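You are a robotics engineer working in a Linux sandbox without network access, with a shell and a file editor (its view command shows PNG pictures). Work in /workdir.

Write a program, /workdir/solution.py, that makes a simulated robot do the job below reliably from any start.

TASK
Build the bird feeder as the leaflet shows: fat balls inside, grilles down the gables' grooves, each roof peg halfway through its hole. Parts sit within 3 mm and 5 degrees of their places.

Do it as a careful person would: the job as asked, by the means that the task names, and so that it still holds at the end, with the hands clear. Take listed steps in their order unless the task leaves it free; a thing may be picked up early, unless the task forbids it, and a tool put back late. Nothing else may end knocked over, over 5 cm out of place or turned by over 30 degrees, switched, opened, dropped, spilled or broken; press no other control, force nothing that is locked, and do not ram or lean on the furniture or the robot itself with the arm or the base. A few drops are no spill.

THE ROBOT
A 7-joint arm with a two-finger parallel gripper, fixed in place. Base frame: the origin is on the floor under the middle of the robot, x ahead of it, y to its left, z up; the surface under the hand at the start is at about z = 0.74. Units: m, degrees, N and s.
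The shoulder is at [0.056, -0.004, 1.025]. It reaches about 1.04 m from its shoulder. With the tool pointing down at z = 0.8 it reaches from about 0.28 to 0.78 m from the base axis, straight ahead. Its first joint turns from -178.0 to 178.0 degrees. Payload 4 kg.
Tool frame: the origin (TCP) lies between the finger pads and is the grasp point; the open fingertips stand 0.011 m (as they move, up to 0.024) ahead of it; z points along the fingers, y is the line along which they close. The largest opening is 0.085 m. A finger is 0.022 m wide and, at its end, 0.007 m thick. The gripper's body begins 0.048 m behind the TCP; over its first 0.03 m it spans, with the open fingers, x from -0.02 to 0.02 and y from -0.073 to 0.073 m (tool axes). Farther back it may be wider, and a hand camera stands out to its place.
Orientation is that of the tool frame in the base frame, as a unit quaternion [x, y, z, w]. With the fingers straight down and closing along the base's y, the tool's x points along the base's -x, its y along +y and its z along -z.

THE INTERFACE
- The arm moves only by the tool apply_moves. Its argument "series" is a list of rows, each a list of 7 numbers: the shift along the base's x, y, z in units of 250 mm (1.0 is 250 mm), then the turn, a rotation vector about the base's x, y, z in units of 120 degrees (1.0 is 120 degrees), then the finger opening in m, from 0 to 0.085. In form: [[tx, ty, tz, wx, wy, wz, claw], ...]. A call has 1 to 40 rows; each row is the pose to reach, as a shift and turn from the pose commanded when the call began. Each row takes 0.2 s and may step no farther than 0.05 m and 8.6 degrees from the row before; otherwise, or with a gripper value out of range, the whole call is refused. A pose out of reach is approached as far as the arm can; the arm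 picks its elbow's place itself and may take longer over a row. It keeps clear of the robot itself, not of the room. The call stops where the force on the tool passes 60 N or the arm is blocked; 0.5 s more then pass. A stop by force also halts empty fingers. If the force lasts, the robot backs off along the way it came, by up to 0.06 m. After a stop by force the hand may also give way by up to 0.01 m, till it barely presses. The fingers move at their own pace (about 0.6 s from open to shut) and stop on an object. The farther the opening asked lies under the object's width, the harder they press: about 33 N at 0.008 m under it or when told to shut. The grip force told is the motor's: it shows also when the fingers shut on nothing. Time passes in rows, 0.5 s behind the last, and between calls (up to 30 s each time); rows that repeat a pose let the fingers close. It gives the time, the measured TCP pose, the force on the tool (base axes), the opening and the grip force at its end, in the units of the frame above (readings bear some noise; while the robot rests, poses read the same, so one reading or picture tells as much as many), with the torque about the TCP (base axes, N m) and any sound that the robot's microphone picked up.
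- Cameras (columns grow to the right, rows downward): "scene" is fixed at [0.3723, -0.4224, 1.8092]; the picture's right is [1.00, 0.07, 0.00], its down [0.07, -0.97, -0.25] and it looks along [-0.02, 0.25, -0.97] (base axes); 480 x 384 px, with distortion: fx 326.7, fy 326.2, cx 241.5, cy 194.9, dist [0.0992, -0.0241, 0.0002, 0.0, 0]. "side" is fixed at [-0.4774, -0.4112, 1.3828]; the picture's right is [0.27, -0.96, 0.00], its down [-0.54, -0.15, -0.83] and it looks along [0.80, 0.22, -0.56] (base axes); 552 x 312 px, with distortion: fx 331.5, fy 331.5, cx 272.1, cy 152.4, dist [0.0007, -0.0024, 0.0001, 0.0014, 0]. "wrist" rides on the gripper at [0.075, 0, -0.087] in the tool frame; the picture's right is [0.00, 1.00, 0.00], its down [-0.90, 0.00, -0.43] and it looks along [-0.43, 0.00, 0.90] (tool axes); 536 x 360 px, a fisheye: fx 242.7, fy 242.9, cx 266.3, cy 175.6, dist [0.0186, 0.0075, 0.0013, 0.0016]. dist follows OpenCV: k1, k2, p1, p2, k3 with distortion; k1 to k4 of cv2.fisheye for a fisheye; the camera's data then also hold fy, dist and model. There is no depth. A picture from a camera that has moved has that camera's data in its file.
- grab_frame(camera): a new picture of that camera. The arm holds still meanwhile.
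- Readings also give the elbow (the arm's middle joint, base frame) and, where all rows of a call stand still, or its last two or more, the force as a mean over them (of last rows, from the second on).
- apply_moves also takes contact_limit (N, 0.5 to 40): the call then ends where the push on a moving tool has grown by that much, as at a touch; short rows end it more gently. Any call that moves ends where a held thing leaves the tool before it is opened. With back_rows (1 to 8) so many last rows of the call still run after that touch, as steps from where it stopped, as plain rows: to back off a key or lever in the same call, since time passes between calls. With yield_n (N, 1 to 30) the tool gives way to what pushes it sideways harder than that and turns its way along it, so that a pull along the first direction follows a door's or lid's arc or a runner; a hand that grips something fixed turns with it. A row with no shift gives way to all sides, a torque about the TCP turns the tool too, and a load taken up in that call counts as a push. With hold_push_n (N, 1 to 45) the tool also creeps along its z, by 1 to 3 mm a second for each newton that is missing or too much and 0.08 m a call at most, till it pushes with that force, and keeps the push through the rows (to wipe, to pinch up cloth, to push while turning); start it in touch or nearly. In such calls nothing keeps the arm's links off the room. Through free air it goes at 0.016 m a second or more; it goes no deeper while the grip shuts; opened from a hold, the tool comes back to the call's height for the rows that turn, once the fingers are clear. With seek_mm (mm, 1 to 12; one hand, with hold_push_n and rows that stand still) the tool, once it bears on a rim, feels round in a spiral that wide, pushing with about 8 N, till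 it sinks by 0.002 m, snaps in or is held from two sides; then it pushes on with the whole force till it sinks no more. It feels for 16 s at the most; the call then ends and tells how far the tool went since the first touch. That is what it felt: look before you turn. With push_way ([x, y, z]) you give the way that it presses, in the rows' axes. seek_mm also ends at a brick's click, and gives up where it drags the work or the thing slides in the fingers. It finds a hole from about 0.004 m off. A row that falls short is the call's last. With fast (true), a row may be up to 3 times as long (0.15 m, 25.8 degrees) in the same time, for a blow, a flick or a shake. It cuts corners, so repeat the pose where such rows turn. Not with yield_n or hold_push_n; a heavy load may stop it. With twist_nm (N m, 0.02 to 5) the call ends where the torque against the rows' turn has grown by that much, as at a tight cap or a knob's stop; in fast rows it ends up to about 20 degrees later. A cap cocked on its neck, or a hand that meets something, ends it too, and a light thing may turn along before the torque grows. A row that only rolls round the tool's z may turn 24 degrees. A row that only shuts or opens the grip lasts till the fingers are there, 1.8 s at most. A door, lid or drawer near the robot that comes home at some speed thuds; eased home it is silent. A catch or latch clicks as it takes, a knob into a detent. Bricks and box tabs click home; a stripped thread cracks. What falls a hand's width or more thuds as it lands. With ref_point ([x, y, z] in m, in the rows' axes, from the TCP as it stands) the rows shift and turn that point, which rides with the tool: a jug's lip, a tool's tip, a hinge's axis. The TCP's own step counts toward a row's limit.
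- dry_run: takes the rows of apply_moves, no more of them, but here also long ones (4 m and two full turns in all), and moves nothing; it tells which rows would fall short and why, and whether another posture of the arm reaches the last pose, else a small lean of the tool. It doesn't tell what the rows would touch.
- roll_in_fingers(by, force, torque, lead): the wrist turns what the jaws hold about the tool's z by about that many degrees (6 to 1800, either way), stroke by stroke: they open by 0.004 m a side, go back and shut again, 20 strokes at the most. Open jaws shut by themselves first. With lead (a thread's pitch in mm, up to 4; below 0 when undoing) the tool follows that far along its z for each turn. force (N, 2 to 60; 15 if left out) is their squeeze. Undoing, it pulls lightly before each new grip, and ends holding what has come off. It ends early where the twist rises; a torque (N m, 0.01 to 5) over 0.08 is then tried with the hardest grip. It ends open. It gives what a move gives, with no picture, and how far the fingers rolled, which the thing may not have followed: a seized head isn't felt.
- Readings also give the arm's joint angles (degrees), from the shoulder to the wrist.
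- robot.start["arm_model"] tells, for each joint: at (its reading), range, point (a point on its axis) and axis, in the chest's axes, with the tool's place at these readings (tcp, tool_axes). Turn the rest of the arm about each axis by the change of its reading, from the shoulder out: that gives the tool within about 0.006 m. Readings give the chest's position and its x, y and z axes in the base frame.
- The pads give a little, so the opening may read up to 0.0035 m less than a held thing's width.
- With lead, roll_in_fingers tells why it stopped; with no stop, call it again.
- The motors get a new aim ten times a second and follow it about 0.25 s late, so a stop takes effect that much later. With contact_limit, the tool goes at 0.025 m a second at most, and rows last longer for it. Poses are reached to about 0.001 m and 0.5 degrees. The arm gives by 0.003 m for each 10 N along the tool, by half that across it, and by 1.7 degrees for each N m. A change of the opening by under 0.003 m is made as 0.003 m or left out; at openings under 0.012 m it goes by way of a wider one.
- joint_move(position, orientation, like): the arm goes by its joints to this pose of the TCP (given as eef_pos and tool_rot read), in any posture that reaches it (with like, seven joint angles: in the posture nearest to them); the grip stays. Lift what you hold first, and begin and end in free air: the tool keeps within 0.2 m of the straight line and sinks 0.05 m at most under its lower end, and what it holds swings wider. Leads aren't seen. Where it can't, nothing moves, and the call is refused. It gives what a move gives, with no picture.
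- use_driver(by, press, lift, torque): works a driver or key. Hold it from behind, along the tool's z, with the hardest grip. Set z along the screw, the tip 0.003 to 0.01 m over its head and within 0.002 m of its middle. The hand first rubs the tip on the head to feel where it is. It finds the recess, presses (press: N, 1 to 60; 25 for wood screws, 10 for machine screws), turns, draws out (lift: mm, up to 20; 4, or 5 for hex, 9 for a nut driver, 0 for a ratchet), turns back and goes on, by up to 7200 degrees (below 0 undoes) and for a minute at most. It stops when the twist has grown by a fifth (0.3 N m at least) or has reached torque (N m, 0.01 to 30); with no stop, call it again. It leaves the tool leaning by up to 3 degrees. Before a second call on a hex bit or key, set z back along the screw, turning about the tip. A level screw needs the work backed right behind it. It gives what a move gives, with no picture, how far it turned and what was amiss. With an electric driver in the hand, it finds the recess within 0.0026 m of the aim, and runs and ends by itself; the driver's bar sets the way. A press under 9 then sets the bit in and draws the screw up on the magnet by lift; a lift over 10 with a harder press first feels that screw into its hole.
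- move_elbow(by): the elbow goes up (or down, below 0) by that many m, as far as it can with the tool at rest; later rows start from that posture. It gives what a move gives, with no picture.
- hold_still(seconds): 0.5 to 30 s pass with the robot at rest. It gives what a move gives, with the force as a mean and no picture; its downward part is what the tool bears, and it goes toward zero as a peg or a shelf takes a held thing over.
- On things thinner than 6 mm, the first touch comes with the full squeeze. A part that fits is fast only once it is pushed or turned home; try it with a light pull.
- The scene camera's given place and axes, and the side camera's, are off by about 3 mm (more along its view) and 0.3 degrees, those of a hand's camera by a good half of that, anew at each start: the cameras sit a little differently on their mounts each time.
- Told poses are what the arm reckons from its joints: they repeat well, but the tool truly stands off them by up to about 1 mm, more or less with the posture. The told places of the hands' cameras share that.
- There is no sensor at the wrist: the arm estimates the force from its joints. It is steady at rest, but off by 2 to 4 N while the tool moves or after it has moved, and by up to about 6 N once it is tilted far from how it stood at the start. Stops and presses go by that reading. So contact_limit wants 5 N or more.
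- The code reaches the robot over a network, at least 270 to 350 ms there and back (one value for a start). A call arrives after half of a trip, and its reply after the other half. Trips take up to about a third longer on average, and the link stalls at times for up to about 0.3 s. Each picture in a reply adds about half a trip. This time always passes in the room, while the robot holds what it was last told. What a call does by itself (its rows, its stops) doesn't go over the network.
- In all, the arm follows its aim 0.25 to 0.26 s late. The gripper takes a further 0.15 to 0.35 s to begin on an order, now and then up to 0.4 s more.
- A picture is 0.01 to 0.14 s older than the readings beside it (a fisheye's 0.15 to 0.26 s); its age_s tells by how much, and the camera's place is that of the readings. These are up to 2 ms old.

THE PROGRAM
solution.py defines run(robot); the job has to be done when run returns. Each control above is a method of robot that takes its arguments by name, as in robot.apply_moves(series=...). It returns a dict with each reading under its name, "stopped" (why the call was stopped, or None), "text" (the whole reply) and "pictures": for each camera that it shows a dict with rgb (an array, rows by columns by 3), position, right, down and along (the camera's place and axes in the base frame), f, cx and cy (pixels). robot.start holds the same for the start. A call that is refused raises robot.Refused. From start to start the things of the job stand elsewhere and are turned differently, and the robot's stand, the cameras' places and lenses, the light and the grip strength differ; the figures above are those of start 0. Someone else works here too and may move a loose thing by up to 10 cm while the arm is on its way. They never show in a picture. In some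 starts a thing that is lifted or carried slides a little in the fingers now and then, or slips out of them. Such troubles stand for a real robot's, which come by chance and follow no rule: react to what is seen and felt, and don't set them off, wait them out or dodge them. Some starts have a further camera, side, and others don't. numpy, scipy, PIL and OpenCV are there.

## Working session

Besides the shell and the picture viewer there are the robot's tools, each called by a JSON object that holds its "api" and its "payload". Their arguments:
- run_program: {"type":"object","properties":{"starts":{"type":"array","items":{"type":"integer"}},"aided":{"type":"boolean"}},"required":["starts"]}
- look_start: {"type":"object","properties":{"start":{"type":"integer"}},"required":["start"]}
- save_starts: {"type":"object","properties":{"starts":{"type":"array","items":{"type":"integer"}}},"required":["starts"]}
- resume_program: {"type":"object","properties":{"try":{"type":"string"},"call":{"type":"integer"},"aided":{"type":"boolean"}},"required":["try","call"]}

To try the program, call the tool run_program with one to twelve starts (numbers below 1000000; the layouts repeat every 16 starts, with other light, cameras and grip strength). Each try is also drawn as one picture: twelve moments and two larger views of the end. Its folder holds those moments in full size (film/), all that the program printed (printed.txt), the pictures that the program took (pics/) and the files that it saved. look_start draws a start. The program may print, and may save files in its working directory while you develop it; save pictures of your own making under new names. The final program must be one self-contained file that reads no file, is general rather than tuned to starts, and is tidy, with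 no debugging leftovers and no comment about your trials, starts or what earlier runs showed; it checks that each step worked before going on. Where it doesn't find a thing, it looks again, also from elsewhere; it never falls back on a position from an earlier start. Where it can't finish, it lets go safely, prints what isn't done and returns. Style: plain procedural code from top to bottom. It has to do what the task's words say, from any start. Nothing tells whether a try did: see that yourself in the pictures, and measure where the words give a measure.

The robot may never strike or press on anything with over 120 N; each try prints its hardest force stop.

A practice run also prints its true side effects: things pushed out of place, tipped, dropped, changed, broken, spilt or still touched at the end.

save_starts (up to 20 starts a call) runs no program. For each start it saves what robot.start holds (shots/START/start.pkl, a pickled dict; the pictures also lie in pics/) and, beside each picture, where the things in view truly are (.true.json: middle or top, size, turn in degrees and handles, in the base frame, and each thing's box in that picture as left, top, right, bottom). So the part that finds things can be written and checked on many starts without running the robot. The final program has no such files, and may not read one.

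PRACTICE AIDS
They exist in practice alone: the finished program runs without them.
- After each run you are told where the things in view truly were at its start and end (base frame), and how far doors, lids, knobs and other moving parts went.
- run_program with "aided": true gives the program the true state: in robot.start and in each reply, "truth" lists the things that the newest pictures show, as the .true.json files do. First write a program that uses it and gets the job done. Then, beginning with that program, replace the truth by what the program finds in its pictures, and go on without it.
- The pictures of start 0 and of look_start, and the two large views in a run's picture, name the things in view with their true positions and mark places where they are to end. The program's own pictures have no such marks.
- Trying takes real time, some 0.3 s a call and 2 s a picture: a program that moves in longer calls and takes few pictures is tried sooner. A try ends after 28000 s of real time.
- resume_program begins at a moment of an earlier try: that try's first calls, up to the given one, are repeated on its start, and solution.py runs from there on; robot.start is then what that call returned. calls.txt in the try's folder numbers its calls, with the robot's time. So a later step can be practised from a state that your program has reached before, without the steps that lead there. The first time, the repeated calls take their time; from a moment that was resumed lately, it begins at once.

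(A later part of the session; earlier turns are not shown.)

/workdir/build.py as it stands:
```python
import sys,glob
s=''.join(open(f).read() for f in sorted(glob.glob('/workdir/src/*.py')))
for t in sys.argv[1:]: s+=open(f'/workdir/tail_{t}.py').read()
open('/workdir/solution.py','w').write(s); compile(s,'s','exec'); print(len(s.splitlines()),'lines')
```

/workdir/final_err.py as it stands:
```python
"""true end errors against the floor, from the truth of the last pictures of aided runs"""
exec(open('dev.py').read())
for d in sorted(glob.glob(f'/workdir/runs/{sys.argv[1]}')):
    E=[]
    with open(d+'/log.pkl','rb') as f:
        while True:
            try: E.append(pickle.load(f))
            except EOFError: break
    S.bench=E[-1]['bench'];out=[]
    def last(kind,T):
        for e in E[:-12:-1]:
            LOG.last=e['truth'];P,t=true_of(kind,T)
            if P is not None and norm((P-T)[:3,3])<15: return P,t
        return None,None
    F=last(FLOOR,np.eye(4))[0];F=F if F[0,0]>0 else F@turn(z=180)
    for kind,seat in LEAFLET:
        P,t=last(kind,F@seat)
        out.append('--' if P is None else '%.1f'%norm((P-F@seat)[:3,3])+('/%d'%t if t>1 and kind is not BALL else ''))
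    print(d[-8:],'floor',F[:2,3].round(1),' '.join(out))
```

{"api": "run_program", "payload": {"starts": [1000,1001,1002,1003,1004,1005,1006,1007,1008,1009,1010,1011]}}

```text
start 1000: the program ran to its end; ended at 1138 s after 555 calls; force stops 0; side effects: none; picture: runs/029_start1000/film.png
truly, at the start (base frame, m): green gable middle [0.827, -0.085, 0.832], turned -135.0 degrees; wire grille middle [0.742, -0.036, 0.792], turned -135.0 degrees; short roof peg middle [0.419, -0.211, 0.767], turned -135.0 degrees; long perch middle [0.534, -0.096, 0.767], turned -135.0 degrees; sunflower seed cup middle [0.865, -0.01, 0.763], turned 136.0 degrees; green gable middle [0.778, -0.135, 0.832], turned 45.0 degrees; wire grille middle [0.703, 0.003, 0.792], turned -135.0 degrees; short roof peg middle [0.387, -0.179, 0.767], turned -135.0 degrees; long perch middle [0.502, -0.064, 0.767], turned -135.0 degrees; peanut cup middle [0.512, 0.024, 0.761], turned 27.0 degrees; fat ball middle [0.329, -0.244, 0.781], turned -135.0 degrees; fat ball middle [0.272, -0.301, 0.781], turned -135.0 degrees; fat ball middle [0.199, -0.397, 0.776], turned 41.0 degrees; red feeder roof middle [0.371, -0.442, 0.78], turned -45.0 degrees
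truly, at the end (base frame, m): green gable middle [0.511, -0.317, 0.839], turned -135.0 degrees; wire grille middle [0.597, -0.276, 0.816], turned 45.0 degrees; short roof peg middle [0.634, -0.194, 0.9], turned 45.0 degrees; long perch middle [0.62, -0.301, 0.793], turned -135.0 degrees; sunflower seed cup middle [0.667, -0.162, 0.781], turned 159.0 degrees; green gable middle [0.636, -0.192, 0.838], turned 45.0 degrees; wire grille middle [0.553, -0.232, 0.816], turned -135.0 degrees; short roof peg middle [0.511, -0.317, 0.9], turned 45.0 degrees; long perch middle [0.527, -0.208, 0.793], turned -135.0 degrees; peanut cup middle [0.48, -0.347, 0.781], turned -48.0 degrees; fat ball middle [0.573, -0.255, 0.797], turned -90.0 degrees; fat ball middle [0.61, -0.218, 0.797], turned -15.0 degrees; fat ball middle [0.536, -0.291, 0.797], turned 10.0 degrees; red feeder roof middle [0.574, -0.255, 0.884], turned 45.0 degrees; joinery board middle [0.534, -0.216, 0.759], turned -135.0 degrees; feeder floor middle [0.573, -0.255, 0.776], turned -135.0 degrees
The feeder is built.

start 1001: the program ran to its end; ended at 1076 s after 528 calls; force stops 0; side effects: none; picture: runs/029_start1001/film.png
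truly, at the start (base frame, m): green gable middle [0.595, 0.375, 0.832], turned -90.0 degrees; wire grille middle [0.5, 0.349, 0.792], turned -90.0 degrees; short roof peg middle [0.395, -0.003, 0.767], turned -90.0 degrees; long perch middle [0.395, 0.16, 0.767], turned -90.0 degrees; sunflower seed cup middle [0.301, 0.441, 0.763], turned -91.0 degrees; green gable middle [0.595, 0.305, 0.832], turned 90.0 degrees; wire grille middle [0.445, 0.349, 0.792], turned -90.0 degrees; short roof peg middle [0.35, -0.003, 0.767], turned -90.0 degrees; long perch middle [0.35, 0.16, 0.767], turned -90.0 degrees; peanut cup middle [0.296, 0.123, 0.761], turned 171.0 degrees; fat ball middle [0.355, -0.09, 0.781], turned -90.0 degrees; fat ball middle [0.31, -0.159, 0.776], turned 101.0 degrees; fat ball middle [0.302, -0.333, 0.764], turned 123.0 degrees; red feeder roof middle [0.482, -0.237, 0.78], turned -5.0 degrees; feeder floor middle [0.535, 0.075, 0.776], turned -90.0 degrees; joinery board middle [0.48, 0.075, 0.759], turned -90.0 degrees
truly, at the end (base frame, m): green gable middle [0.534, -0.012, 0.839], turned -90.0 degrees; wire grille middle [0.566, 0.076, 0.816], turned 90.0 degrees; short roof peg middle [0.535, 0.165, 0.9], turned -90.0 degrees; long perch middle [0.6, 0.074, 0.793], turned -90.0 degrees; sunflower seed cup middle [0.535, 0.207, 0.781], turned 52.0 degrees; green gable middle [0.535, 0.163, 0.838], turned 90.0 degrees; wire grille middle [0.504, 0.076, 0.816], turned -90.0 degrees; short roof peg middle [0.534, -0.012, 0.9], turned 90.0 degrees; long perch middle [0.468, 0.076, 0.793], turned -90.0 degrees; peanut cup middle [0.535, -0.056, 0.781], turned 99.0 degrees; fat ball middle [0.535, 0.075, 0.797], turned -150.0 degrees;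 fat ball middle [0.535, 0.127, 0.797], turned 177.0 degrees; fat ball middle [0.535, 0.023, 0.797], turned -27.0 degrees; red feeder roof middle [0.534, 0.076, 0.884], turned 90.0 degrees; joinery board middle [0.48, 0.075, 0.759], turned -90.0 degrees; feeder floor middle [0.535, 0.075, 0.776], turned -90.0 degrees
The feeder is built.

start 1002: the program ran to its end; ended at 1118 s after 527 calls; force stops 0; side effects: none; picture: runs/029_start1002/film.png
truly, at the start (base frame, m): green gable middle [0.545, 0.375, 0.832], turned -90.0 degrees; wire grille middle [0.45, 0.349, 0.792], turned -90.0 degrees; short roof peg middle [0.345, -0.003, 0.767], turned -90.0 degrees; long perch middle [0.345, 0.16, 0.767], turned -90.0 degrees; sunflower seed cup middle [0.297, 0.429, 0.767], turned 94.0 degrees; green gable middle [0.545, 0.305, 0.832], turned 90.0 degrees; wire grille middle [0.395, 0.349, 0.792], turned -90.0 degrees; short roof peg middle [0.3, -0.003, 0.767], turned -90.0 degrees; long perch middle [0.3, 0.16, 0.767], turned -90.0 degrees; peanut cup middle [0.235, 0.155, 0.755], turned 166.0 degrees; fat ball middle [0.305, -0.09, 0.781], turned -90.0 degrees; fat ball middle [0.305, -0.17, 0.781], turned -90.0 degrees; fat ball middle [0.242, -0.375, 0.764], turned -104.0 degrees; red feeder roof middle [0.475, -0.2, 0.78], turned 0.0 degrees; joinery board middle [0.43, 0.075, 0.759], turned -90.0 degrees; feeder floor middle [0.485, 0.075, 0.776], turned -90.0 degrees
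truly, at the end (base frame, m): green gable middle [0.485, -0.013, 0.839], turned -90.0 degrees; wire grille middle [0.516, 0.077, 0.816], turned -90.0 degrees; short roof peg middle [0.485, 0.162, 0.9], turned 90.0 degrees; long perch middle [0.551, 0.076, 0.793], turned 90.0 degrees; sunflower seed cup middle [0.486, 0.207, 0.781], turned 166.0 degrees; green gable middle [0.485, 0.164, 0.838], turned 90.0 degrees; wire grille middle [0.454, 0.077, 0.816], turned -90.0 degrees; short roof peg middle [0.485, -0.014, 0.9], turned 90.0 degrees; long perch middle [0.419, 0.075, 0.793], turned 90.0 degrees; peanut cup middle [0.485, -0.056, 0.781], turned 93.0 degrees; fat ball middle [0.485, 0.075, 0.797], turned -30.0 degrees; fat ball middle [0.485, 0.127, 0.797], turned 30.0 degrees; fat ball middle [0.485, 0.023, 0.797], turned 123.0 degrees; red feeder roof middle [0.485, 0.075, 0.884], turned -90.0 degrees; joinery board middle [0.43, 0.075, 0.759], turned -90.0 degrees; feeder floor middle [0.485, 0.075, 0.776], turned -90.0 degrees
The feeder is built.

start 1003: the program ran to its end; ended at 1174 s after 571 calls; force stops 0; side effects: none; picture: runs/029_start1003/film.png
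truly, at the start (base frame, m): green gable middle [0.495, 0.425, 0.832], turned -90.0 degrees; wire grille middle [0.4, 0.399, 0.792], turned -90.0 degrees; short roof peg middle [0.295, 0.047, 0.767], turned -90.0 degrees; long perch middle [0.295, 0.21, 0.767], turned -90.0 degrees; sunflower seed cup middle [0.199, 0.437, 0.762], turned -119.0 degrees; green gable middle [0.495, 0.355, 0.832], turned 90.0 degrees; wire grille middle [0.345, 0.399, 0.792], turned -90.0 degrees; short roof peg middle [0.25, 0.047, 0.767], turned -90.0 degrees; long perch middle [0.25, 0.21, 0.767], turned -90.0 degrees; peanut cup middle [0.453, 0.475, 0.767], turned -21.0 degrees; fat ball middle [0.255, -0.04, 0.781], turned -90.0 degrees; fat ball middle [0.255, -0.12, 0.781], turned -90.0 degrees; fat ball middle [0.193, -0.251, 0.764], turned -35.0 degrees; red feeder roof middle [0.425, -0.15, 0.78], turned 0.0 degrees; joinery board middle [0.38, 0.125, 0.759], turned -90.0 degrees; feeder floor middle [0.435, 0.125, 0.776], turned -90.0 degrees
truly, at the end (base frame, m): green gable middle [0.435, 0.037, 0.838], turned -90.0 degrees; wire grille middle [0.466, 0.127, 0.816], turned -90.0 degrees; short roof peg middle [0.435, 0.214, 0.9], turned -90.0 degrees; long perch middle [0.501, 0.125, 0.793], turned -90.0 degrees; sunflower seed cup middle [0.435, 0.257, 0.781], turned -52.0 degrees; green gable middle [0.435, 0.214, 0.838], turned 90.0 degrees; wire grille middle [0.404, 0.127, 0.816], turned -90.0 degrees; short roof peg middle [0.435, 0.039, 0.9], turned -90.0 degrees; long perch middle [0.369, 0.126, 0.793], turned -90.0 degrees; peanut cup middle [0.436, -0.007, 0.781], turned -56.0 degrees; fat ball middle [0.435, 0.125, 0.797], turned -30.0 degrees;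 fat ball middle [0.435, 0.177, 0.797], turned 41.0 degrees; fat ball middle [0.435, 0.073, 0.797], turned -171.0 degrees; red feeder roof middle [0.434, 0.125, 0.884], turned -90.0 degrees; joinery board middle [0.38, 0.125, 0.759], turned -90.0 degrees; feeder floor middle [0.435, 0.125, 0.776], turned -90.0 degrees
The feeder is built.

start 1004: the program ran to its end; ended at 1081 s after 530 calls; force stops 0; side effects: none; picture: runs/029_start1004/film.png
truly, at the start (base frame, m): green gable middle [0.686, -0.156, 0.832], turned -135.0 degrees; wire grille middle [0.6, -0.107, 0.792], turned -135.0 degrees; short roof peg middle [0.277, -0.281, 0.767], turned -135.0 degrees; long perch middle [0.392, -0.166, 0.767], turned -135.0 degrees; sunflower seed cup middle [0.574, 0.018, 0.767], turned -155.0 degrees; green gable middle [0.636, -0.205, 0.832], turned 45.0 degrees; wire grille middle [0.561, -0.068, 0.792], turned -135.0 degrees; short roof peg middle [0.245, -0.25, 0.767], turned -135.0 degrees; long perch middle [0.361, -0.134, 0.767], turned -135.0 degrees; peanut cup middle [0.483, 0.058, 0.763], turned 38.0 degrees; fat ball middle [0.187, -0.315, 0.781], turned -135.0 degrees; fat ball middle [0.131, -0.371, 0.781], turned -135.0 degrees; fat ball middle [0.074, -0.428, 0.781], turned -135.0 degrees; red feeder roof middle [0.23, -0.513, 0.78], turned -45.0 degrees; feeder floor middle [0.431, -0.326, 0.776], turned -135.0 degrees; joinery board middle [0.393, -0.287, 0.759], turned -135.0 degrees
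truly, at the end (base frame, m): green gable middle [0.369, -0.388, 0.838], turned -135.0 degrees; wire grille middle [0.454, -0.348, 0.816], turned 45.0 degrees; short roof peg middle [0.496, -0.261, 0.9], turned -135.0 degrees; long perch middle [0.478, -0.372, 0.793], turned -135.0 degrees; sunflower seed cup middle [0.525, -0.232, 0.781], turned 97.0 degrees; green gable middle [0.494, -0.263, 0.839], turned 45.0 degrees; wire grille middle [0.41, -0.304, 0.816], turned 45.0 degrees; short roof peg middle [0.369, -0.388, 0.9], turned -135.0 degrees; long perch middle [0.385, -0.279, 0.793], turned -135.0 degrees; peanut cup middle [0.338, -0.419, 0.781], turned -25.0 degrees; fat ball middle [0.431, -0.326, 0.797], turned -75.0 degrees; fat ball middle [0.468, -0.289, 0.797], turned -15.0 degrees; fat ball middle [0.395, -0.362, 0.797], turned 163.0 degrees; red feeder roof middle [0.432, -0.326, 0.884], turned 45.0 degrees; joinery board middle [0.393, -0.287, 0.759], turned -135.0 degrees; feeder floor middle [0.431, -0.326, 0.776], turned -135.0 degrees
The feeder is built.

start 1005: the program ran to its end; ended at 1447 s after 747 calls; force stops 0; side effects: none; picture: runs/029_start1005/film.png
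truly, at the start (base frame, m): green gable middle [0.721, -0.12, 0.832], turned -135.0 degrees; wire grille middle [0.636, -0.072, 0.792], turned -135.0 degrees; short roof peg middle [0.312, -0.246, 0.767], turned -135.0 degrees; long perch middle [0.428, -0.131, 0.767], turned -135.0 degrees; sunflower seed cup middle [0.563, 0.105, 0.767], turned 131.0 degrees; green gable middle [0.672, -0.17, 0.832], turned 45.0 degrees; wire grille middle [0.597, -0.033, 0.792], turned -135.0 degrees; short roof peg middle [0.281, -0.214, 0.767], turned -135.0 degrees; long perch middle [0.396, -0.099, 0.767], turned -135.0 degrees; peanut cup middle [0.735, -0.049, 0.767], turned 14.0 degrees; fat ball middle [0.275, -0.328, 0.776], turned -145.0 degrees; fat ball middle [0.166, -0.336, 0.781], turned -135.0 degrees; fat ball middle [0.053, -0.392, 0.776], turned 104.0 degrees; red feeder roof middle [0.265, -0.477, 0.78], turned -45.0 degrees; joinery board middle [0.428, -0.251, 0.759], turned -135.0 degrees; feeder floor middle [0.467, -0.29, 0.776], turned -135.0 degrees
truly, at the end (base frame, m): green gable middle [0.405, -0.353, 0.839], turned -135.0 degrees; wire grille middle [0.49, -0.311, 0.816], turned 45.0 degrees; short roof peg middle [0.53, -0.228, 0.9], turned -135.0 degrees; long perch middle [0.514, -0.336, 0.793], turned 45.0 degrees; sunflower seed cup middle [0.561, -0.197, 0.781], turned 25.0 degrees; green gable middle [0.53, -0.228, 0.838], turned 45.0 degrees; wire grille middle [0.446, -0.267, 0.816], turned 45.0 degrees; short roof peg middle [0.406, -0.352, 0.9], turned -135.0 degrees; long perch middle [0.42, -0.243, 0.793], turned 45.0 degrees; peanut cup middle [0.374, -0.383, 0.781], turned 7.0 degrees; fat ball middle [0.467, -0.29,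 0.797], turned 133.0 degrees; fat ball middle [0.504, -0.253, 0.797], turned -15.0 degrees; fat ball middle [0.43, -0.327, 0.797], turned 31.0 degrees; red feeder roof middle [0.468, -0.29, 0.884], turned -135.0 degrees; joinery board middle [0.428, -0.251, 0.759], turned -135.0 degrees; feeder floor middle [0.467, -0.29, 0.776], turned -135.0 degrees
The feeder is built.

start 1006: the program ran to its end; ended at 1139 s after 590 calls; force stops 0; side effects: none; picture: runs/029_start1006/film.png
truly, at the start (base frame, m): green gable middle [0.757, -0.085, 0.832], turned -135.0 degrees; wire grille middle [0.671, -0.036, 0.792], turned -135.0 degrees; short roof peg middle [0.348, -0.211, 0.767], turned -135.0 degrees; long perch middle [0.463, -0.096, 0.767], turned -135.0 degrees; sunflower seed cup middle [0.56, 0.075, 0.767], turned 52.0 degrees; green gable middle [0.707, -0.134, 0.832], turned 45.0 degrees; wire grille middle [0.632, 0.003, 0.792], turned -135.0 degrees; short roof peg middle [0.316, -0.179, 0.767], turned -135.0 degrees; long perch middle [0.431, -0.064, 0.767], turned -135.0 degrees; peanut cup middle [0.428, 0.007, 0.762], turned -160.0 degrees; fat ball middle [0.258, -0.244, 0.781], turned -135.0 degrees; fat ball middle [0.201, -0.301, 0.781], turned -135.0 degrees; fat ball middle [0.145, -0.357, 0.781], turned -135.0 degrees; red feeder roof middle [0.3, -0.442, 0.78], turned -45.0 degrees; boiled egg middle [0.127, -0.523, 0.772], turned -135.0 degrees; pepper shaker middle [0.064, -0.46, 0.769], turned -135.0 degrees
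truly, at the end (base frame, m): green gable middle [0.44, -0.317, 0.838], turned -135.0 degrees; wire grille middle [0.525, -0.276, 0.816], turned 45.0 degrees; short roof peg middle [0.566, -0.192, 0.9], turned 45.0 degrees; long perch middle [0.55, -0.301, 0.793], turned -135.0 degrees; sunflower seed cup middle [0.596, -0.161, 0.781], turned -177.0 degrees; green gable middle [0.565, -0.192, 0.838], turned 45.0 degrees; wire grille middle [0.482, -0.232, 0.816], turned -135.0 degrees; short roof peg middle [0.44, -0.317, 0.9], turned -135.0 degrees; long perch middle [0.456, -0.207, 0.793], turned -135.0 degrees; peanut cup middle [0.409, -0.349, 0.781], turned 125.0 degrees; fat ball middle [0.502, -0.255, 0.797], turned -60.0 degrees; fat ball middle [0.539, -0.218, 0.797], turned -15.0 degrees; fat ball middle [0.465, -0.291, 0.797], turned 164.0 degrees; red feeder roof middle [0.503, -0.255, 0.884], turned 45.0 degrees; joinery board middle [0.463, -0.216, 0.759], turned -135.0 degrees; feeder floor middle [0.502, -0.255, 0.776], turned -135.0 degrees
The feeder is built.

start 1007: the program ran to its end; ended at 1276 s after 659 calls; force stops 0; side effects: none; picture: runs/029_start1007/film.png
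truly, at the start (base frame, m): green gable middle [0.686, -0.085, 0.832], turned -135.0 degrees; wire grille middle [0.6, -0.036, 0.792], turned -135.0 degrees; short roof peg middle [0.277, -0.211, 0.767], turned -135.0 degrees; long perch middle [0.392, -0.096, 0.767], turned -135.0 degrees; sunflower seed cup middle [0.704, -0.011, 0.767], turned -24.0 degrees; green gable middle [0.636, -0.134, 0.832], turned 45.0 degrees; wire grille middle [0.561, 0.003, 0.792], turned -135.0 degrees; short roof peg middle [0.245, -0.179, 0.767], turned -135.0 degrees; long perch middle [0.361, -0.064, 0.767], turned -135.0 degrees; peanut cup middle [0.742, -0.077, 0.767], turned -113.0 degrees; fat ball middle [0.187, -0.244, 0.781], turned -135.0 degrees; fat ball middle [0.131, -0.301, 0.781], turned -135.0 degrees; fat ball middle [0.035, -0.34, 0.776], turned 111.0 degrees; red feeder roof middle [0.23, -0.442, 0.78], turned -45.0 degrees
truly, at the end (base frame, m): green gable middle [0.369, -0.317, 0.838], turned -135.0 degrees; wire grille middle [0.454, -0.276, 0.816], turned 45.0 degrees; short roof peg middle [0.496, -0.191, 0.9], turned -135.0 degrees; long perch middle [0.478, -0.301, 0.793], turned -135.0 degrees; sunflower seed cup middle [0.525, -0.161, 0.781], turned 85.0 degrees; green gable middle [0.494, -0.192, 0.839], turned 45.0 degrees; wire grille middle [0.41, -0.232, 0.816], turned -135.0 degrees; short roof peg middle [0.369, -0.317, 0.9], turned -135.0 degrees; long perch middle [0.385, -0.208, 0.793], turned -135.0 degrees; peanut cup middle [0.338, -0.347, 0.781], turned -77.0 degrees; fat ball middle [0.431, -0.255, 0.797], turned -75.0 degrees; fat ball middle [0.468, -0.218, 0.797], turned -2.0 degrees; fat ball middle [0.395, -0.291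, 0.797], turned 37.0 degrees; red feeder roof middle [0.431, -0.255, 0.884], turned -135.0 degrees; joinery board middle [0.393, -0.216, 0.759], turned -135.0 degrees; feeder floor middle [0.431, -0.255, 0.776], turned -135.0 degrees
The feeder is built.

start 1008: the program ran to its end; ended at 1152 s after 564 calls; force stops 0; side effects: none; picture: runs/029_start1008/film.png
truly, at the start (base frame, m): green gable middle [0.651, -0.12, 0.832], turned -135.0 degrees; wire grille middle [0.565, -0.072, 0.792], turned -135.0 degrees; short roof peg middle [0.242, -0.246, 0.767], turned -135.0 degrees; long perch middle [0.357, -0.131, 0.767], turned -135.0 degrees; sunflower seed cup middle [0.675, -0.055, 0.767], turned -81.0 degrees; green gable middle [0.601, -0.17, 0.832], turned 45.0 degrees; wire grille middle [0.526, -0.033, 0.792], turned -135.0 degrees; short roof peg middle [0.21, -0.214, 0.767], turned -135.0 degrees; long perch middle [0.325, -0.099, 0.767], turned -135.0 degrees; peanut cup middle [0.4, 0.03, 0.767], turned 1.0 degrees; fat ball middle [0.152, -0.279, 0.781], turned -135.0 degrees; fat ball middle [0.063, -0.31, 0.776], turned 135.0 degrees; fat ball middle [-0.01, -0.402, 0.776], turned 77.0 degrees; red feeder roof middle [0.194, -0.477, 0.78], turned -45.0 degrees
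truly, at the end (base frame, m): green gable middle [0.333, -0.352, 0.838], turned -135.0 degrees; wire grille middle [0.419, -0.311, 0.816], turned -135.0 degrees; short roof peg middle [0.458, -0.228, 0.9], turned -135.0 degrees; long perch middle [0.442, -0.337, 0.793], turned -135.0 degrees; sunflower seed cup middle [0.489, -0.196, 0.781], turned 40.0 degrees; green gable middle [0.459, -0.228, 0.838], turned 45.0 degrees; wire grille middle [0.375, -0.267, 0.816], turned 45.0 degrees; short roof peg middle [0.335, -0.35, 0.9], turned -135.0 degrees; long perch middle [0.35, -0.243, 0.793], turned 45.0 degrees; peanut cup middle [0.303, -0.383, 0.781], turned -96.0 degrees; fat ball middle [0.396, -0.29, 0.797], turned -60.0 degrees; fat ball middle [0.433, -0.253, 0.797], turned -152.0 degrees; fat ball middle [0.359, -0.327, 0.797], turned -72.0 degrees; red feeder roof middle [0.395, -0.29, 0.884], turned 45.0 degrees; joinery board middle [0.357, -0.251, 0.759], turned -135.0 degrees; feeder floor middle [0.396, -0.29, 0.776], turned -135.0 degrees
The feeder is built.

start 1009: the program ran to its end; ended at 1061 s after 521 calls; force stops 0; side effects: none; picture: runs/029_start1009/film.png
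truly, at the start (base frame, m): green gable middle [0.651, -0.12, 0.832], turned -135.0 degrees; wire grille middle [0.565, -0.072, 0.792], turned -135.0 degrees; short roof peg middle [0.242, -0.246, 0.767], turned -135.0 degrees; long perch middle [0.357, -0.131, 0.767], turned -135.0 degrees; sunflower seed cup middle [0.52, 0.087, 0.767], turned 69.0 degrees; green gable middle [0.601, -0.17, 0.832], turned 45.0 degrees; wire grille middle [0.526, -0.033, 0.792], turned -135.0 degrees; short roof peg middle [0.21, -0.214, 0.767], turned -135.0 degrees; long perch middle [0.325, -0.099, 0.767], turned -135.0 degrees; peanut cup middle [0.455, 0.049, 0.767], turned 136.0 degrees; fat ball middle [0.152, -0.279, 0.781], turned -135.0 degrees; fat ball middle [0.095, -0.336, 0.781], turned -135.0 degrees; fat ball middle [0.0, -0.41, 0.776], turned -168.0 degrees; red feeder roof middle [0.194, -0.477, 0.78], turned -45.0 degrees
truly, at the end (base frame, m): green gable middle [0.334, -0.352, 0.839], turned -135.0 degrees; wire grille middle [0.419, -0.311, 0.816], turned -135.0 degrees; short roof peg middle [0.459, -0.226, 0.9], turned -135.0 degrees; long perch middle [0.442, -0.337, 0.793], turned -135.0 degrees; sunflower seed cup middle [0.49, -0.196, 0.781], turned 141.0 degrees; green gable middle [0.458, -0.227, 0.838], turned 45.0 degrees; wire grille middle [0.375, -0.267, 0.816], turned -135.0 degrees; short roof peg middle [0.334, -0.352, 0.9], turned -135.0 degrees; long perch middle [0.35, -0.243, 0.793], turned 45.0 degrees; peanut cup middle [0.303, -0.383, 0.781], turned 124.0 degrees; fat ball middle [0.396, -0.29, 0.797], turned -75.0 degrees; fat ball middle [0.433, -0.253, 0.797], turned -1.0 degrees; fat ball middle [0.359, -0.327, 0.797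], turned 43.0 degrees; red feeder roof middle [0.396, -0.289, 0.884], turned -135.0 degrees; joinery board middle [0.357, -0.251, 0.759], turned -135.0 degrees; feeder floor middle [0.396, -0.29, 0.776], turned -135.0 degrees
The feeder is built.

start 1010: the program ran to its end; ended at 1093 s after 524 calls; force stops 0; side effects: none; picture: runs/029_start1010/film.png
truly, at the start (base frame, m): green gable middle [0.595, 0.425, 0.832], turned -90.0 degrees; wire grille middle [0.5, 0.399, 0.792], turned -90.0 degrees; short roof peg middle [0.395, 0.047, 0.767], turned -90.0 degrees; long perch middle [0.395, 0.21, 0.767], turned -90.0 degrees; sunflower seed cup middle [0.294, 0.234, 0.761], turned -163.0 degrees; green gable middle [0.595, 0.355, 0.832], turned 90.0 degrees; wire grille middle [0.445, 0.399, 0.792], turned -90.0 degrees; short roof peg middle [0.35, 0.047, 0.767], turned -90.0 degrees; long perch middle [0.35, 0.21, 0.767], turned -90.0 degrees; peanut cup middle [0.366, 0.408, 0.767], turned 151.0 degrees; fat ball middle [0.355, -0.04, 0.781], turned -90.0 degrees; fat ball middle [0.355, -0.12, 0.781], turned -90.0 degrees; fat ball middle [0.36, -0.295, 0.764], turned 37.0 degrees; red feeder roof middle [0.539, -0.174, 0.78], turned 167.0 degrees
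truly, at the end (base frame, m): green gable middle [0.534, 0.037, 0.838], turned -90.0 degrees; wire grille middle [0.566, 0.127, 0.816], turned -90.0 degrees; short roof peg middle [0.535, 0.214, 0.9], turned -90.0 degrees; long perch middle [0.601, 0.126, 0.793], turned 90.0 degrees; sunflower seed cup middle [0.535, 0.258, 0.781], turned -92.0 degrees; green gable middle [0.535, 0.214, 0.839], turned 90.0 degrees; wire grille middle [0.504, 0.127, 0.816], turned 90.0 degrees; short roof peg middle [0.534, 0.037, 0.9], turned -90.0 degrees; long perch middle [0.469, 0.126, 0.793], turned 90.0 degrees; peanut cup middle [0.535, -0.006, 0.781], turned -173.0 degrees; fat ball middle [0.535, 0.125, 0.797], turned -30.0 degrees; fat ball middle [0.535, 0.177, 0.797], turned 58.0 degrees; fat ball middle [0.535, 0.073, 0.797], turned -113.0 degrees; red feeder roof middle [0.535, 0.125, 0.884], turned -90.0 degrees; joinery board middle [0.48, 0.125, 0.759], turned -90.0 degrees; feeder floor middle [0.535, 0.125, 0.776], turned -90.0 degrees
The feeder is built.

start 1011: the program ran to its end; ended at 1083 s after 529 calls; force stops 0; side effects: none; picture: runs/029_start1011/film.png
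truly, at the start (base frame, m): green gable middle [0.757, -0.014, 0.832], turned -135.0 degrees; wire grille middle [0.671, 0.035, 0.792], turned -135.0 degrees; short roof peg middle [0.348, -0.14, 0.767], turned -135.0 degrees; long perch middle [0.463, -0.025, 0.767], turned -135.0 degrees; sunflower seed cup middle [0.613, 0.118, 0.767], turned 169.0 degrees; green gable middle [0.707, -0.064, 0.832], turned 45.0 degrees; wire grille middle [0.632, 0.073, 0.792], turned -135.0 degrees; short roof peg middle [0.316, -0.108, 0.767], turned -135.0 degrees; long perch middle [0.431, 0.007, 0.767], turned -135.0 degrees; peanut cup middle [0.422, 0.072, 0.762], turned -63.0 degrees; fat ball middle [0.258, -0.173, 0.781], turned -135.0 degrees; fat ball middle [0.201, -0.23, 0.781], turned -135.0 degrees; fat ball middle [0.081, -0.355, 0.764], turned -54.0 degrees; red feeder roof middle [0.3, -0.371, 0.78], turned -45.0 degrees
truly, at the end (base frame, m): green gable middle [0.439, -0.246, 0.838], turned -135.0 degrees; wire grille middle [0.525, -0.205, 0.816], turned 45.0 degrees; short roof peg middle [0.564, -0.122, 0.9], turned -135.0 degrees; long perch middle [0.549, -0.23, 0.793], turned -135.0 degrees; sunflower seed cup middle [0.596, -0.09, 0.781], turned 86.0 degrees; green gable middle [0.564, -0.121, 0.838], turned 45.0 degrees; wire grille middle [0.481, -0.161, 0.816], turned -135.0 degrees; short roof peg middle [0.44, -0.246, 0.9], turned -135.0 degrees; long perch middle [0.456, -0.137, 0.793], turned -135.0 degrees; peanut cup middle [0.41, -0.277, 0.781], turned -133.0 degrees; fat ball middle [0.502, -0.184, 0.797], turned -75.0 degrees; fat ball middle [0.539, -0.147, 0.797], turned -14.0 degrees; fat ball middle [0.465, -0.221, 0.797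], turned -151.0 degrees; red feeder roof middle [0.502, -0.184, 0.884], turned 45.0 degrees; joinery board middle [0.463, -0.145, 0.759], turned -135.0 degrees; feeder floor middle [0.502, -0.184, 0.776], turned -135.0 degrees
The feeder is built.
```

```bash
cd /workdir; cp solution.py solution_029.py; ls -a runs/029_start1004 runs/029_start1004/film; cat runs/029_start1004/printed.txt; tail -3 runs/029_start1004/calls.txt | cut -c1-200; ls runs/029_start1004/pics | tail -4; grep -l "held thi" runs/029*/calls.txt
```

```text
runs/029_start1004:
.
..
calls.txt
film
film.png
pics
printed.txt
solution.py

runs/029_start1004/film:
.
..
00_0s.png
01_43s.png
02_97s.png
03_148s.png
04_188s.png
05_263s.png
06_328s.png
07_461s.png
08_575s.png
09_801s.png
10_940s.png
11_1081s.png
The feeder is built.
528 1076.3 s grab_frame
529 1077.7 s apply_moves
530 1080.6 s apply_moves
577_wrist.json
577_wrist.png
579_wrist.json
579_wrist.png
```

View /workdir/runs/029_start1005/film.png

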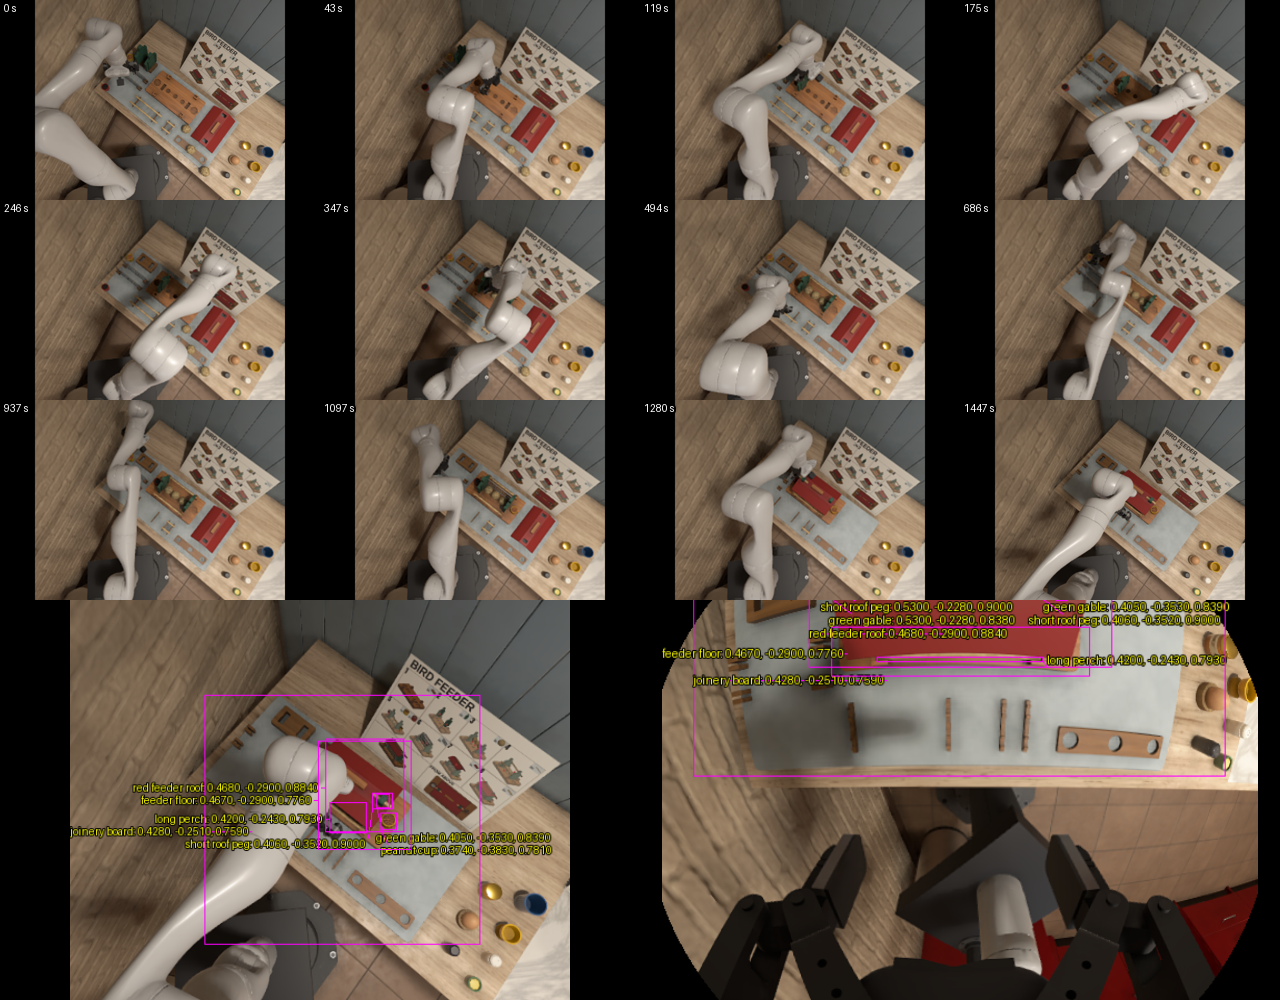

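```bash
cd /workdir; cat > enderr.py <<'E'
"""rows: start floorx floory yaw, then xy of gable grille peg perch seed gable grille peg perch nut ball ball ball roof"""
import sys,numpy as np
N='gable grille peg perch seed gable grille peg perch nut ball ball ball roof'.split()
P=dict(gable=[(88,0),(-88,0)],grille=[(0,31),(0,-31)],peg=[(88,0),(-88,0)],perch=[(0,66),(0,-66)],seed=[(-132,0)],nut=[(132,0)],ball=[(0,0),(52,0),(-52,0)],roof=[(0,0)])
for l in sys.stdin:
    v=np.array(l.split(),float)
    if not len(v): continue
    a=np.radians(v[3]);R=np.array([[np.cos(a),np.sin(a)],[-np.sin(a),np.cos(a)]]);q=(v[4:].reshape(-1,2)-v[1:3])@R.T
    e=[min((p-np.array(t) for t in P[n]),key=np.linalg.norm) for n,p in zip(N,q)];d=np.linalg.norm(e,axis=1)
    print(int(v[0]),'max %.1f'%d.max(),' '.join(f'{n}({x[0]:.1f},{x[1]:.1f})' for n,x,k in zip(N,e,d) if k>1.9))
E
python enderr.py <<'E'
1000 573 -255 -135 511 -317 597 -276 634 -194 620 -301 667 -162 636 -192 553 -232 511 -317 527 -208 480 -347 573 -255 610 -218 536 -291 574 -255
1001 535 75 -90 534 -12 566 76 535 165 600 74 535 207 535 163 504 76 534 -12 468 76 535 -56 535 75 535 127 535 23 534 76
1002 485 75 -90 485 -13 516 77 485 162 551 76 486 207 485 164 454 77 485 -14 419 75 485 -56 485 75 485 127 485 23 485 75
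1003 435 125 -90 435 37 466 127 435 214 501 125 435 257 435 214 404 127 435 39 369 126 436 -7 435 125 435 177 435 73 434 125
1004 431 -326 -135 369 -388 454 -348 496 -261 478 -372 525 -232 494 -263 410 -304 369 -388 385 -279 338 -419 431 -326 468 -289 395 -362 432 -326
1005 467 -290 -135 405 -353 490 -311 530 -228 514 -336 561 -197 530 -228 446 -267 406 -352 420 -243 374 -383 467 -290 504 -253 430 -327 468 -290
1006 502 -255 -135 440 -317 525 -276 566 -192 550 -301 596 -161 565 -192 482 -232 440 -317 456 -207 409 -349 502 -255 539 -218 465 -291 503 -255
1007 431 -255 -135 369 -317 454 -276 496 -191 478 -301 525 -161 494 -192 410 -232 369 -317 385 -208 338 -347 431 -255 468 -218 395 -291 431 -255
1008 396 -290 -135 333 -352 419 -311 458 -228 442 -337 489 -196 459 -228 375 -267 335 -350 350 -243 303 -383 396 -290 433 -253 359 -327 395 -290
1009 396 -290 -135 334 -352 419 -311 459 -226 442 -337 490 -196 458 -227 375 -267 334 -352 350 -243 303 -383 396 -290 433 -253 359 -327 396 -289
1010 535 125 -90 534 37 566 127 535 214 601 126 535 258 535 214 504 127 534 37 469 126 535 -6 535 125 535 177 535 73 535 125
1011 502 -184 -135 439 -246 525 -205 564 -122 549 -230 596 -90 564 -121 481 -161 440 -246 456 -137 410 -277 502 -184 539 -147 465 -221 502 -184
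E
```

```text
1000 max 2.3 grille(-2.1,0.8) grille(-2.1,0.6)
1001 max 2.0 peg(-2.0,0.0)
1002 max 2.0 grille(-2.0,0.0) grille(-2.0,0.0)
1003 max 2.0 grille(-2.0,0.0) grille(-2.0,0.0) peg(-2.0,-0.0)
1004 max 3.9 peg(-3.9,0.0)
1005 max 1.4 
1006 max 2.2 peg(-1.8,0.7) grille(-2.1,0.6)
1007 max 3.3 peg(-3.2,0.7)
1008 max 2.5 peg(-2.4,-0.7)
1009 max 1.9 peg(-1.8,-0.7)
1010 max 2.0 grille(-2.0,0.0) grille(-2.0,0.0)
1011 max 1.4 
```

```bash
cd /workdir; for d in runs/025_*; do echo "$(basename $d) $(grep 'FITTED grille' $d/log.txt | sed 's/.*FITTED grille//; s/ yaw.* floor/ F/' | tr '\n' '|')"; done; for d in runs/025_*; do echo "$(basename $d) $(grep 'FITTED roof peg\|pushed' $d/log.txt | sed 's/.*FITTED roof peg//; s/ yaw.* floor/ F/; s/.*pushed \[\([^ ]*\) .*\] \[\([^]]*\)\].*/P\1/' | tr '\n' '|')"; done; python final_err.py '025*'
```

```text
025_start608  0.7 0.1 TRUE [1.6 29.9 40.] F [1.6 -1.2 0.]| 0.7 0.3 TRUE [2.4 -33. 40.] F [1.6 -1.2 0.]|
025_start609  0.9 0.1 TRUE [-0.2 30. 40.] F [-0.2 -1.1 0.]| 0.8 0.2 TRUE [1.2 -32.2 40.] F [-0.2 -1.1 0.]|
025_start610  1.6 0.0 TRUE [-1.9 30.2 40.] F [-2.8 -1.8 0.]| 1.8 0.1 TRUE [-2.7 -31.8 40.] F [-2.8 -1.8 0.]|
025_start611  1.6 0.1 TRUE [-0.1 33.9 40.] F [0.6 2. 0.]| 1.4 0.0 TRUE [-0. -28.4 40.] F [0.6 2. 0.]|
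025_start612  1.5 0.2 TRUE [0.6 33.3 40.] F [0.6 2.2 0.]| 0.8 0.1 TRUE [0.6 -28.9 40.] F [0.6 2.2 0.]|
025_start613  1.4 0.2 TRUE [1.7 32.7 40.] F [1.7 0.7 0.]| 0.9 0.1 TRUE [1.7 -30.3 40.] F [1.7 0.7 0.]|
025_start614  1.7 0.0 TRUE [0.9 31.1 40.] F [1.7 0.7 0.]| 1.7 0.2 TRUE [1.1 -31.1 40.] F [1.7 0.7 0.]|
025_start615  1.0 0.2 TRUE [-2.4 31.9 40.] F [-2.4 0.8 0.]| 1.3 0.0 TRUE [-3. -31. 40.] F [-2.4 0.8 0.]|
025_start616  1.0 0.3 TRUE [1.9 31.9 40.] F [2.6 1.5 0.]| 0.5 0.1 TRUE [2.7 -31. 40.] F [2.6 1.5 0.]|
025_start617 
025_start618  2.0 0.2 TRUE [-0.2 28.3 40.] F [0.7 -3.7 0.]| 1.7 0.3 TRUE [-0.3 -33.7 40.] F [0.7 -3.7 0.]|
025_start619  1.3 0.3 TRUE [-2.5 29. 40.] F [-1.6 -2. 0.]| 1.0 0.2 TRUE [-1.6 -33. 40.] F [-1.6 -2. 0.]|
025_start608 P-0.41| 0.3 0.6 TRUE [-84.6 -1.2 124.] F [1.6 -1.2 0.]|P0.05| 0.6 0.5 TRUE [90. -1.9 124.] F [1.6 -1.2 0.]|
025_start609 P0.58| 0.8 0.1 TRUE [-87.2 -1.8 124.] F [0.5 -0.4 0.]|P0.06| 1.0 0.1 TRUE [86.8 -1.9 124.] F [-0.2 -1.1 0.]|
025_start610 P0.27| 2.0 0.5 TRUE [-90.8 -2.1 124.] F [-2.8 -1.8 0.]|P0.34| 0.5 0.4 TRUE [85.2 -0.6 124.] F [-2.8 -1.8 0.]|
025_start611 P0.52| 0.6 0.2 TRUE [-87.7 1.3 124.] F [0.6 2. 0.]|P0.42| 0.5 0.2 TRUE [88.3 2.1 124.] F [0.6 2. 0.]| 0.6 0.5 TRUE [88.3 2.1 124.] F [0.6 2. 0.]|
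025_start612 P-0.55| 1.4 0.1 TRUE [-86.4 1.5 124.] F [0.6 2.2 0.]|P-0.35| 0.5 0.2 TRUE [89.7 0.8 124.] F [0.6 2.2 0.]|
025_start613 P-0.49| 0.6 0.1 TRUE [-86.3 0.7 124.] F [1.7 0.7 0.]|P1.11|P0.57| 1.5 0.2 TRUE [88.7 1.7 124.] F [1.7 0.7 0.]|
025_start614 P1.2| 1.2 0.1 TRUE [-88.1 -0.3 124.] F [1.7 0.7 0.]|P0.97| 1.2 0.1 TRUE [89.4 -0.4 124.] F [1.7 0.7 0.]|
025_start615 P0.51| 1.2 0.3 TRUE [-90.1 0.7 124.] F [-2.4 0.8 0.]|P0.2| 0.8 0.1 TRUE [86. 0.3 124.] F [-2.4 0.8 0.]|
025_start616 P0.51| 1.2 0.3 TRUE [-85.8 0.6 124.] F [2.6 1.5 0.]|P0.37| 1.7 0.3 TRUE [89.6 0.9 124.] F [2.6 1.5 0.]|
025_start617 
025_start618 P0.55| 1.4 0.1 TRUE [-88.3 -3.5 124.] F [0.7 -3.7 0.]|P0.27| 1.4 0.3 TRUE [88.7 -2.8 124.] F [0.7 -3.7 0.]|
025_start619 P0.4| 0.7 0.8 TRUE [-88.6 -1.9 124.] F [-1.6 -2. 0.]|P0.59| 2.1 0.3 TRUE [84.4 -2.1 124.] F [-1.6 -2. 0.]|
start608 floor [ 1.6 -1.2] 0.9 0.6 0.0 0.3 0.3 0.7 1.4 0.7 0.5 1.4 2.1 1.0 1.0 1.3
start609 floor [-0.2 -1.1] 0.9 0.9 1.0 1.1 0.3 0.7 0.5 0.9 0.9 0.9 1.1 1.0 1.6 1.6
start610 floor [-2.8 -1.8] 0.5 1.1 0.0 0.0 0.0 1.4 0.0 1.4 1.0 1.4 1.4 1.4 2.2 1.4
start611 floor [0.6 2. ] 0.9 1.3 0.0 0.3 0.3 0.9 0.5 0.7 0.5 1.4 1.4 1.4 1.3 1.0
start612 floor [0.6 2.2] 0.9 1.9 1.0 0.8 0.3 0.7 0.5 0.9 0.9 0.9 1.1 1.0 1.6 2.0
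start613 floor [1.7 0.7] 1.1 1.1 0.0 0.0 0.0 0.0 0.0 1.0 1.0 2.2 2.2 0.0 1.0 1.7/22
start614 floor [1.7 0.7] 0.9 1.9 1.0 0.8 0.8 0.7 1.4 0.9 0.7 1.4 1.4 1.0 2.2 1.8
start615 floor [-2.4  0.8] 1.2 1.3 0.0 0.3 0.8 0.7 1.4 0.5 0.7 1.4 1.4 1.4 1.5 1.3
start616 floor [2.6 1.5] 0.9 0.9 0.0 0.3 0.8 0.7 1.5 0.7 1.4 1.4 2.3 0.0 2.2 1.6
start617 floor [2.6 0.6] 1.1 0.5 0.0 0.0 0.0 0.0 1.0 -- -- -- -- -- -- --
start618 floor [ 0.7 -3.7] 1.1 1.5 0.0 0.0 0.0 1.0 1.4 1.0 1.0 2.2 2.2 1.0 1.4 1.4
start619 floor [-1.6 -2. ] 1.1 0.5 0.0 0.0 0.0 1.4 1.0 1.0 1.0 2.0 2.0 1.4 1.4 2.2
```

```bash
cd /workdir; sed -n '/===== grille \[0. 31/,/===== roof \[/p' runs/025_start610/log.txt | cut -c1-190 | head -40;  sed -n '/===== roof peg \[-88/,/===== roof peg \[88/p' runs/025_start610/log.txt | cut -c1-190 | head -40
```

```text
[327/86] ===== grille [0. 31. 40.] call 327 real 1351 cpu 132 clock 658.7
[330/87]  off aim [-0.15 0.35 2.43 -0.03 0.45 -0.06] 2.0
[331/88]  loose [-276.3 -38.41 15.39 -1.94 0.28 -0.12] 0.72 plain 0.65
[331/88] located grille [-276.52 -37.12 15.07 0.  0.  -0.01] 0.65 0.71 vs truth [0.2 0.6 -0.9] yaw -0 tilt 0
[331/88] plan 1.8 [359.99 -0.  0.] 20
[334/89] last look [0.58 -0.37 -0.06 -0.01 0.03 -0.03] 0.69 vs truth [0.7 0.2 -1.] yaw -0 tilt 0
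[337/89] gripped 3.6 21.8 [0.07 0.12 1.09 0.07 -0.21 -0.06]
[341/90]  swing 1.0 0000000000000000025889999999976543200000
[341/90]  swung [0.4 0. -0.6 0. 1. 0.] vs truth [-0. 0.4 -1.6] yaw 180 tilt 0
[343/91] grip [-0. 0.07 -0. 0.12 -0. -0.01] 0.72 [-0. 0.07 -0. 0.12 -0. -0.01] 0 vs truth [-0.1 0.7 -2.] yaw 180 tilt 1
[345/92] grip [-0. 0.13 -0. 0.05 -0. -0.01] 0.74 [-0. 0.13 -0. 0.05 -0. -0.01] 0 vs truth [0.5 0.8 -2.4] yaw 180 tilt 1
[345/92] site [0.04 0.94 -0.03 0. 0. -0.02] 0.73 155
[345/92]  gable [-0.28 0.11 0.07 -0. -0. -0.07] 0.68
[345/92]  gable [0.07 0.45 0.06 -0. -0.05 0.09] 0.65
[346/92]  lined [6.86 -0.07 122.81] [-0.12 -0.27 -0.06]
[350/93]  swing -1.75 0000000000003889999999999999999999998652
[353/93] put 0 -1.23 [0.05 -0.18 -1.55] [0.2 -0.64 0.34] [-1.3, 1.7, 5.0] False False
[360/95]  loose [-13.34 30. 40.82 -1.83 -0.27 0.28] 0.65 plain 0.67
[360/95] located grille [-2.83 31.25 40.17 0.18 -0.03 0.04] 0.67 0.6 vs truth [-0.9 1.1 0.2] yaw 180 tilt 0
[360/95] site [0.01 0.03 -0.01 0. -0. -0.08] 0.66 338
[360/95]  gable [-0.37 0.76 -0.24 -0.01 -0.03 0.02] 0.77
[360/95]  gable [-0.28 0.83 -0.11 -0.02 0.07 0.13] 0.65
[360/95] FITTED grille 1.6 0.0 TRUE [-1.9 30.2 40.] yaw -180 tilt 0 floor [-2.8 -1.8 0.]
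[360/95]  splay 0.2 ['vs truth [0.1 0.8 -0.] yaw 180 tilt 0', 'vs truth [-0.1 0.2 0.3] yaw 180 tilt 0']
[360/95] ===== grille [0. -31. 40.] call 360 real 1456 cpu 135 clock 736.2
[364/97]  loose [-276.24 -93.25 15.78 -1.84 0.36 -0.16] 0.69 plain 0.65
[364/97] located grille [-276.89 -91.99 15.28 0.01 0.  -0.03] 0.65 0.74 vs truth [-0.4 0.7 -0.7] yaw -0 tilt 0
[364/97] plan 1.8 [359.97 -0.  0.01] 20
[367/98] last look [0.71 -0.22 -0.05 0.02 0.04 -0.04] 0.7 vs truth [0.3 0.5 -0.8] yaw -0 tilt 0
[370/98] gripped 3.6 21.6 [-0.44 0.68 0.81 0.12 -0.21 -0.25]
[372/98]  off aim [0.57 -0.95 -1.64 0.26 -0.44 0.36] 2.0
[374/99]  swing 0.25 0000000000000000268899999999987532100000
[374/99]  swung [0.56 0. -0.69 -0. 0.25 0.] vs truth [0.5 0.7 -0.9] yaw 180 tilt 1
[376/100] grip [-0. 0.08 -0. 0.17 -0. -0.02] 0.76 [-0. 0.08 -0. 0.17 -0. -0.02] 0 vs truth [0.5 0.6 -1.1] yaw 180 tilt 1
[378/101] grip [-0. 0.05 -0. 0.12 -0. -0.] 0.81 [-0. 0.05 -0. 0.12 -0. -0.] 0 vs truth [0.1 0.3 -1.2] yaw 180 tilt 1
[378/101] site [-0.26 0.67 0.06 0. 0. 0.03] 0.68 151
[378/101]  gable [0.3 1.55 0.06 -0. 0.01 0.03] 0.0
[378/101]  gable [-0.15 0.34 0.01 -0. 0.01 0.1] 0.74
[383/101]  lined [6.75 0.84 124.58] [0.2 0.08 -0.26]
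[387/102]  swing -1.0 0000000000000259999999999999999999999998
[426/112] ===== roof peg [-88. 0. 125.] call 426 real 1646 cpu 145 clock 879.2
[430/114]  loose [75.66 -141.15 -9.67 5.83 0.19 -178.91] 0.69 plain 0.66
[430/114] located roof peg [75.67 -141.17 -9.87 0.01 -0. -179.56] 0.66 0.69 vs truth [0. 0.4 -0.9] yaw -180 tilt 0
[430/114] plan 15.0 [180.44 -0.01 -4.] 26
[432/115] last look [0.1 0.73 -0.52 -0. -0.04 -0.12] 0.69 vs truth [0.1 1.2 -1.4] yaw -180 tilt 0
[435/115] gripped 9.6 25.8 [0.12 0.28 0.11 0.03 -0.3 0.21]
[438/116] grip [-1.34 -0.06 0.04 0. 0.04 0.03] 0.61 [-1.89 0.01 0.16 -0.04 0.77 0.09] 0.71 vs truth [-0.7 0.2 -1.8] yaw -0 tilt 2
[440/117]  unseen roof peg 16 39
[440/117]  gable [-0.46 0.52 0.28 -0.01 -0.1 0.14] 0.56
[440/117]  gable [0. 0. 0. 0. 0. 0.] 0.0
[445/117]  lined [-17.55 0.23 0.41] [0.49 0.42 -0.08]
[449/118]  unseen roof peg 10 39
[449/118]  gives [1.25 0.2 0.46] vs truth [-0. 0.9 -1.1] yaw -180 tilt 1
[451/118] put 0 -6.6 [6.31 -0.28 0.17] [0.41 0.82 0.] [-0.4, 5.3, -0.7] False False
[460/118] pushed [0.27 -0.54 0.32 -0.41 -0.38 0.05] [0.6, 1.2, 0.2] False
[465/120]  loose [-90.6 -1.52 122.3 -0. -0.5 -0.62] 0.72 plain 0.7
[465/120] located roof peg [-90.62 -1.4 123.12 0.16 -0.13 -0.36] 0.7 0.75 vs truth [0.2 0.7 -0.9] yaw 0 tilt 1
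[465/120]  gable [1.18 0.27 -0.11 -0. 0.2 -0.01] 0.59
[465/120]  gable [0.54 0.26 0.31 -0. 0.09 0.03] 0.38
[465/120] FITTED roof peg 2.0 0.5 TRUE [-90.8 -2.1 124.] yaw -1 tilt 1 floor [-2.8 -1.8 0.]
[465/120] ===== roof peg [88. 0. 125.] call 465 real 1765 cpu 148 clock 961.7
```

```bash
cd /workdir; python build.py log
```

```text
1763 lines
```

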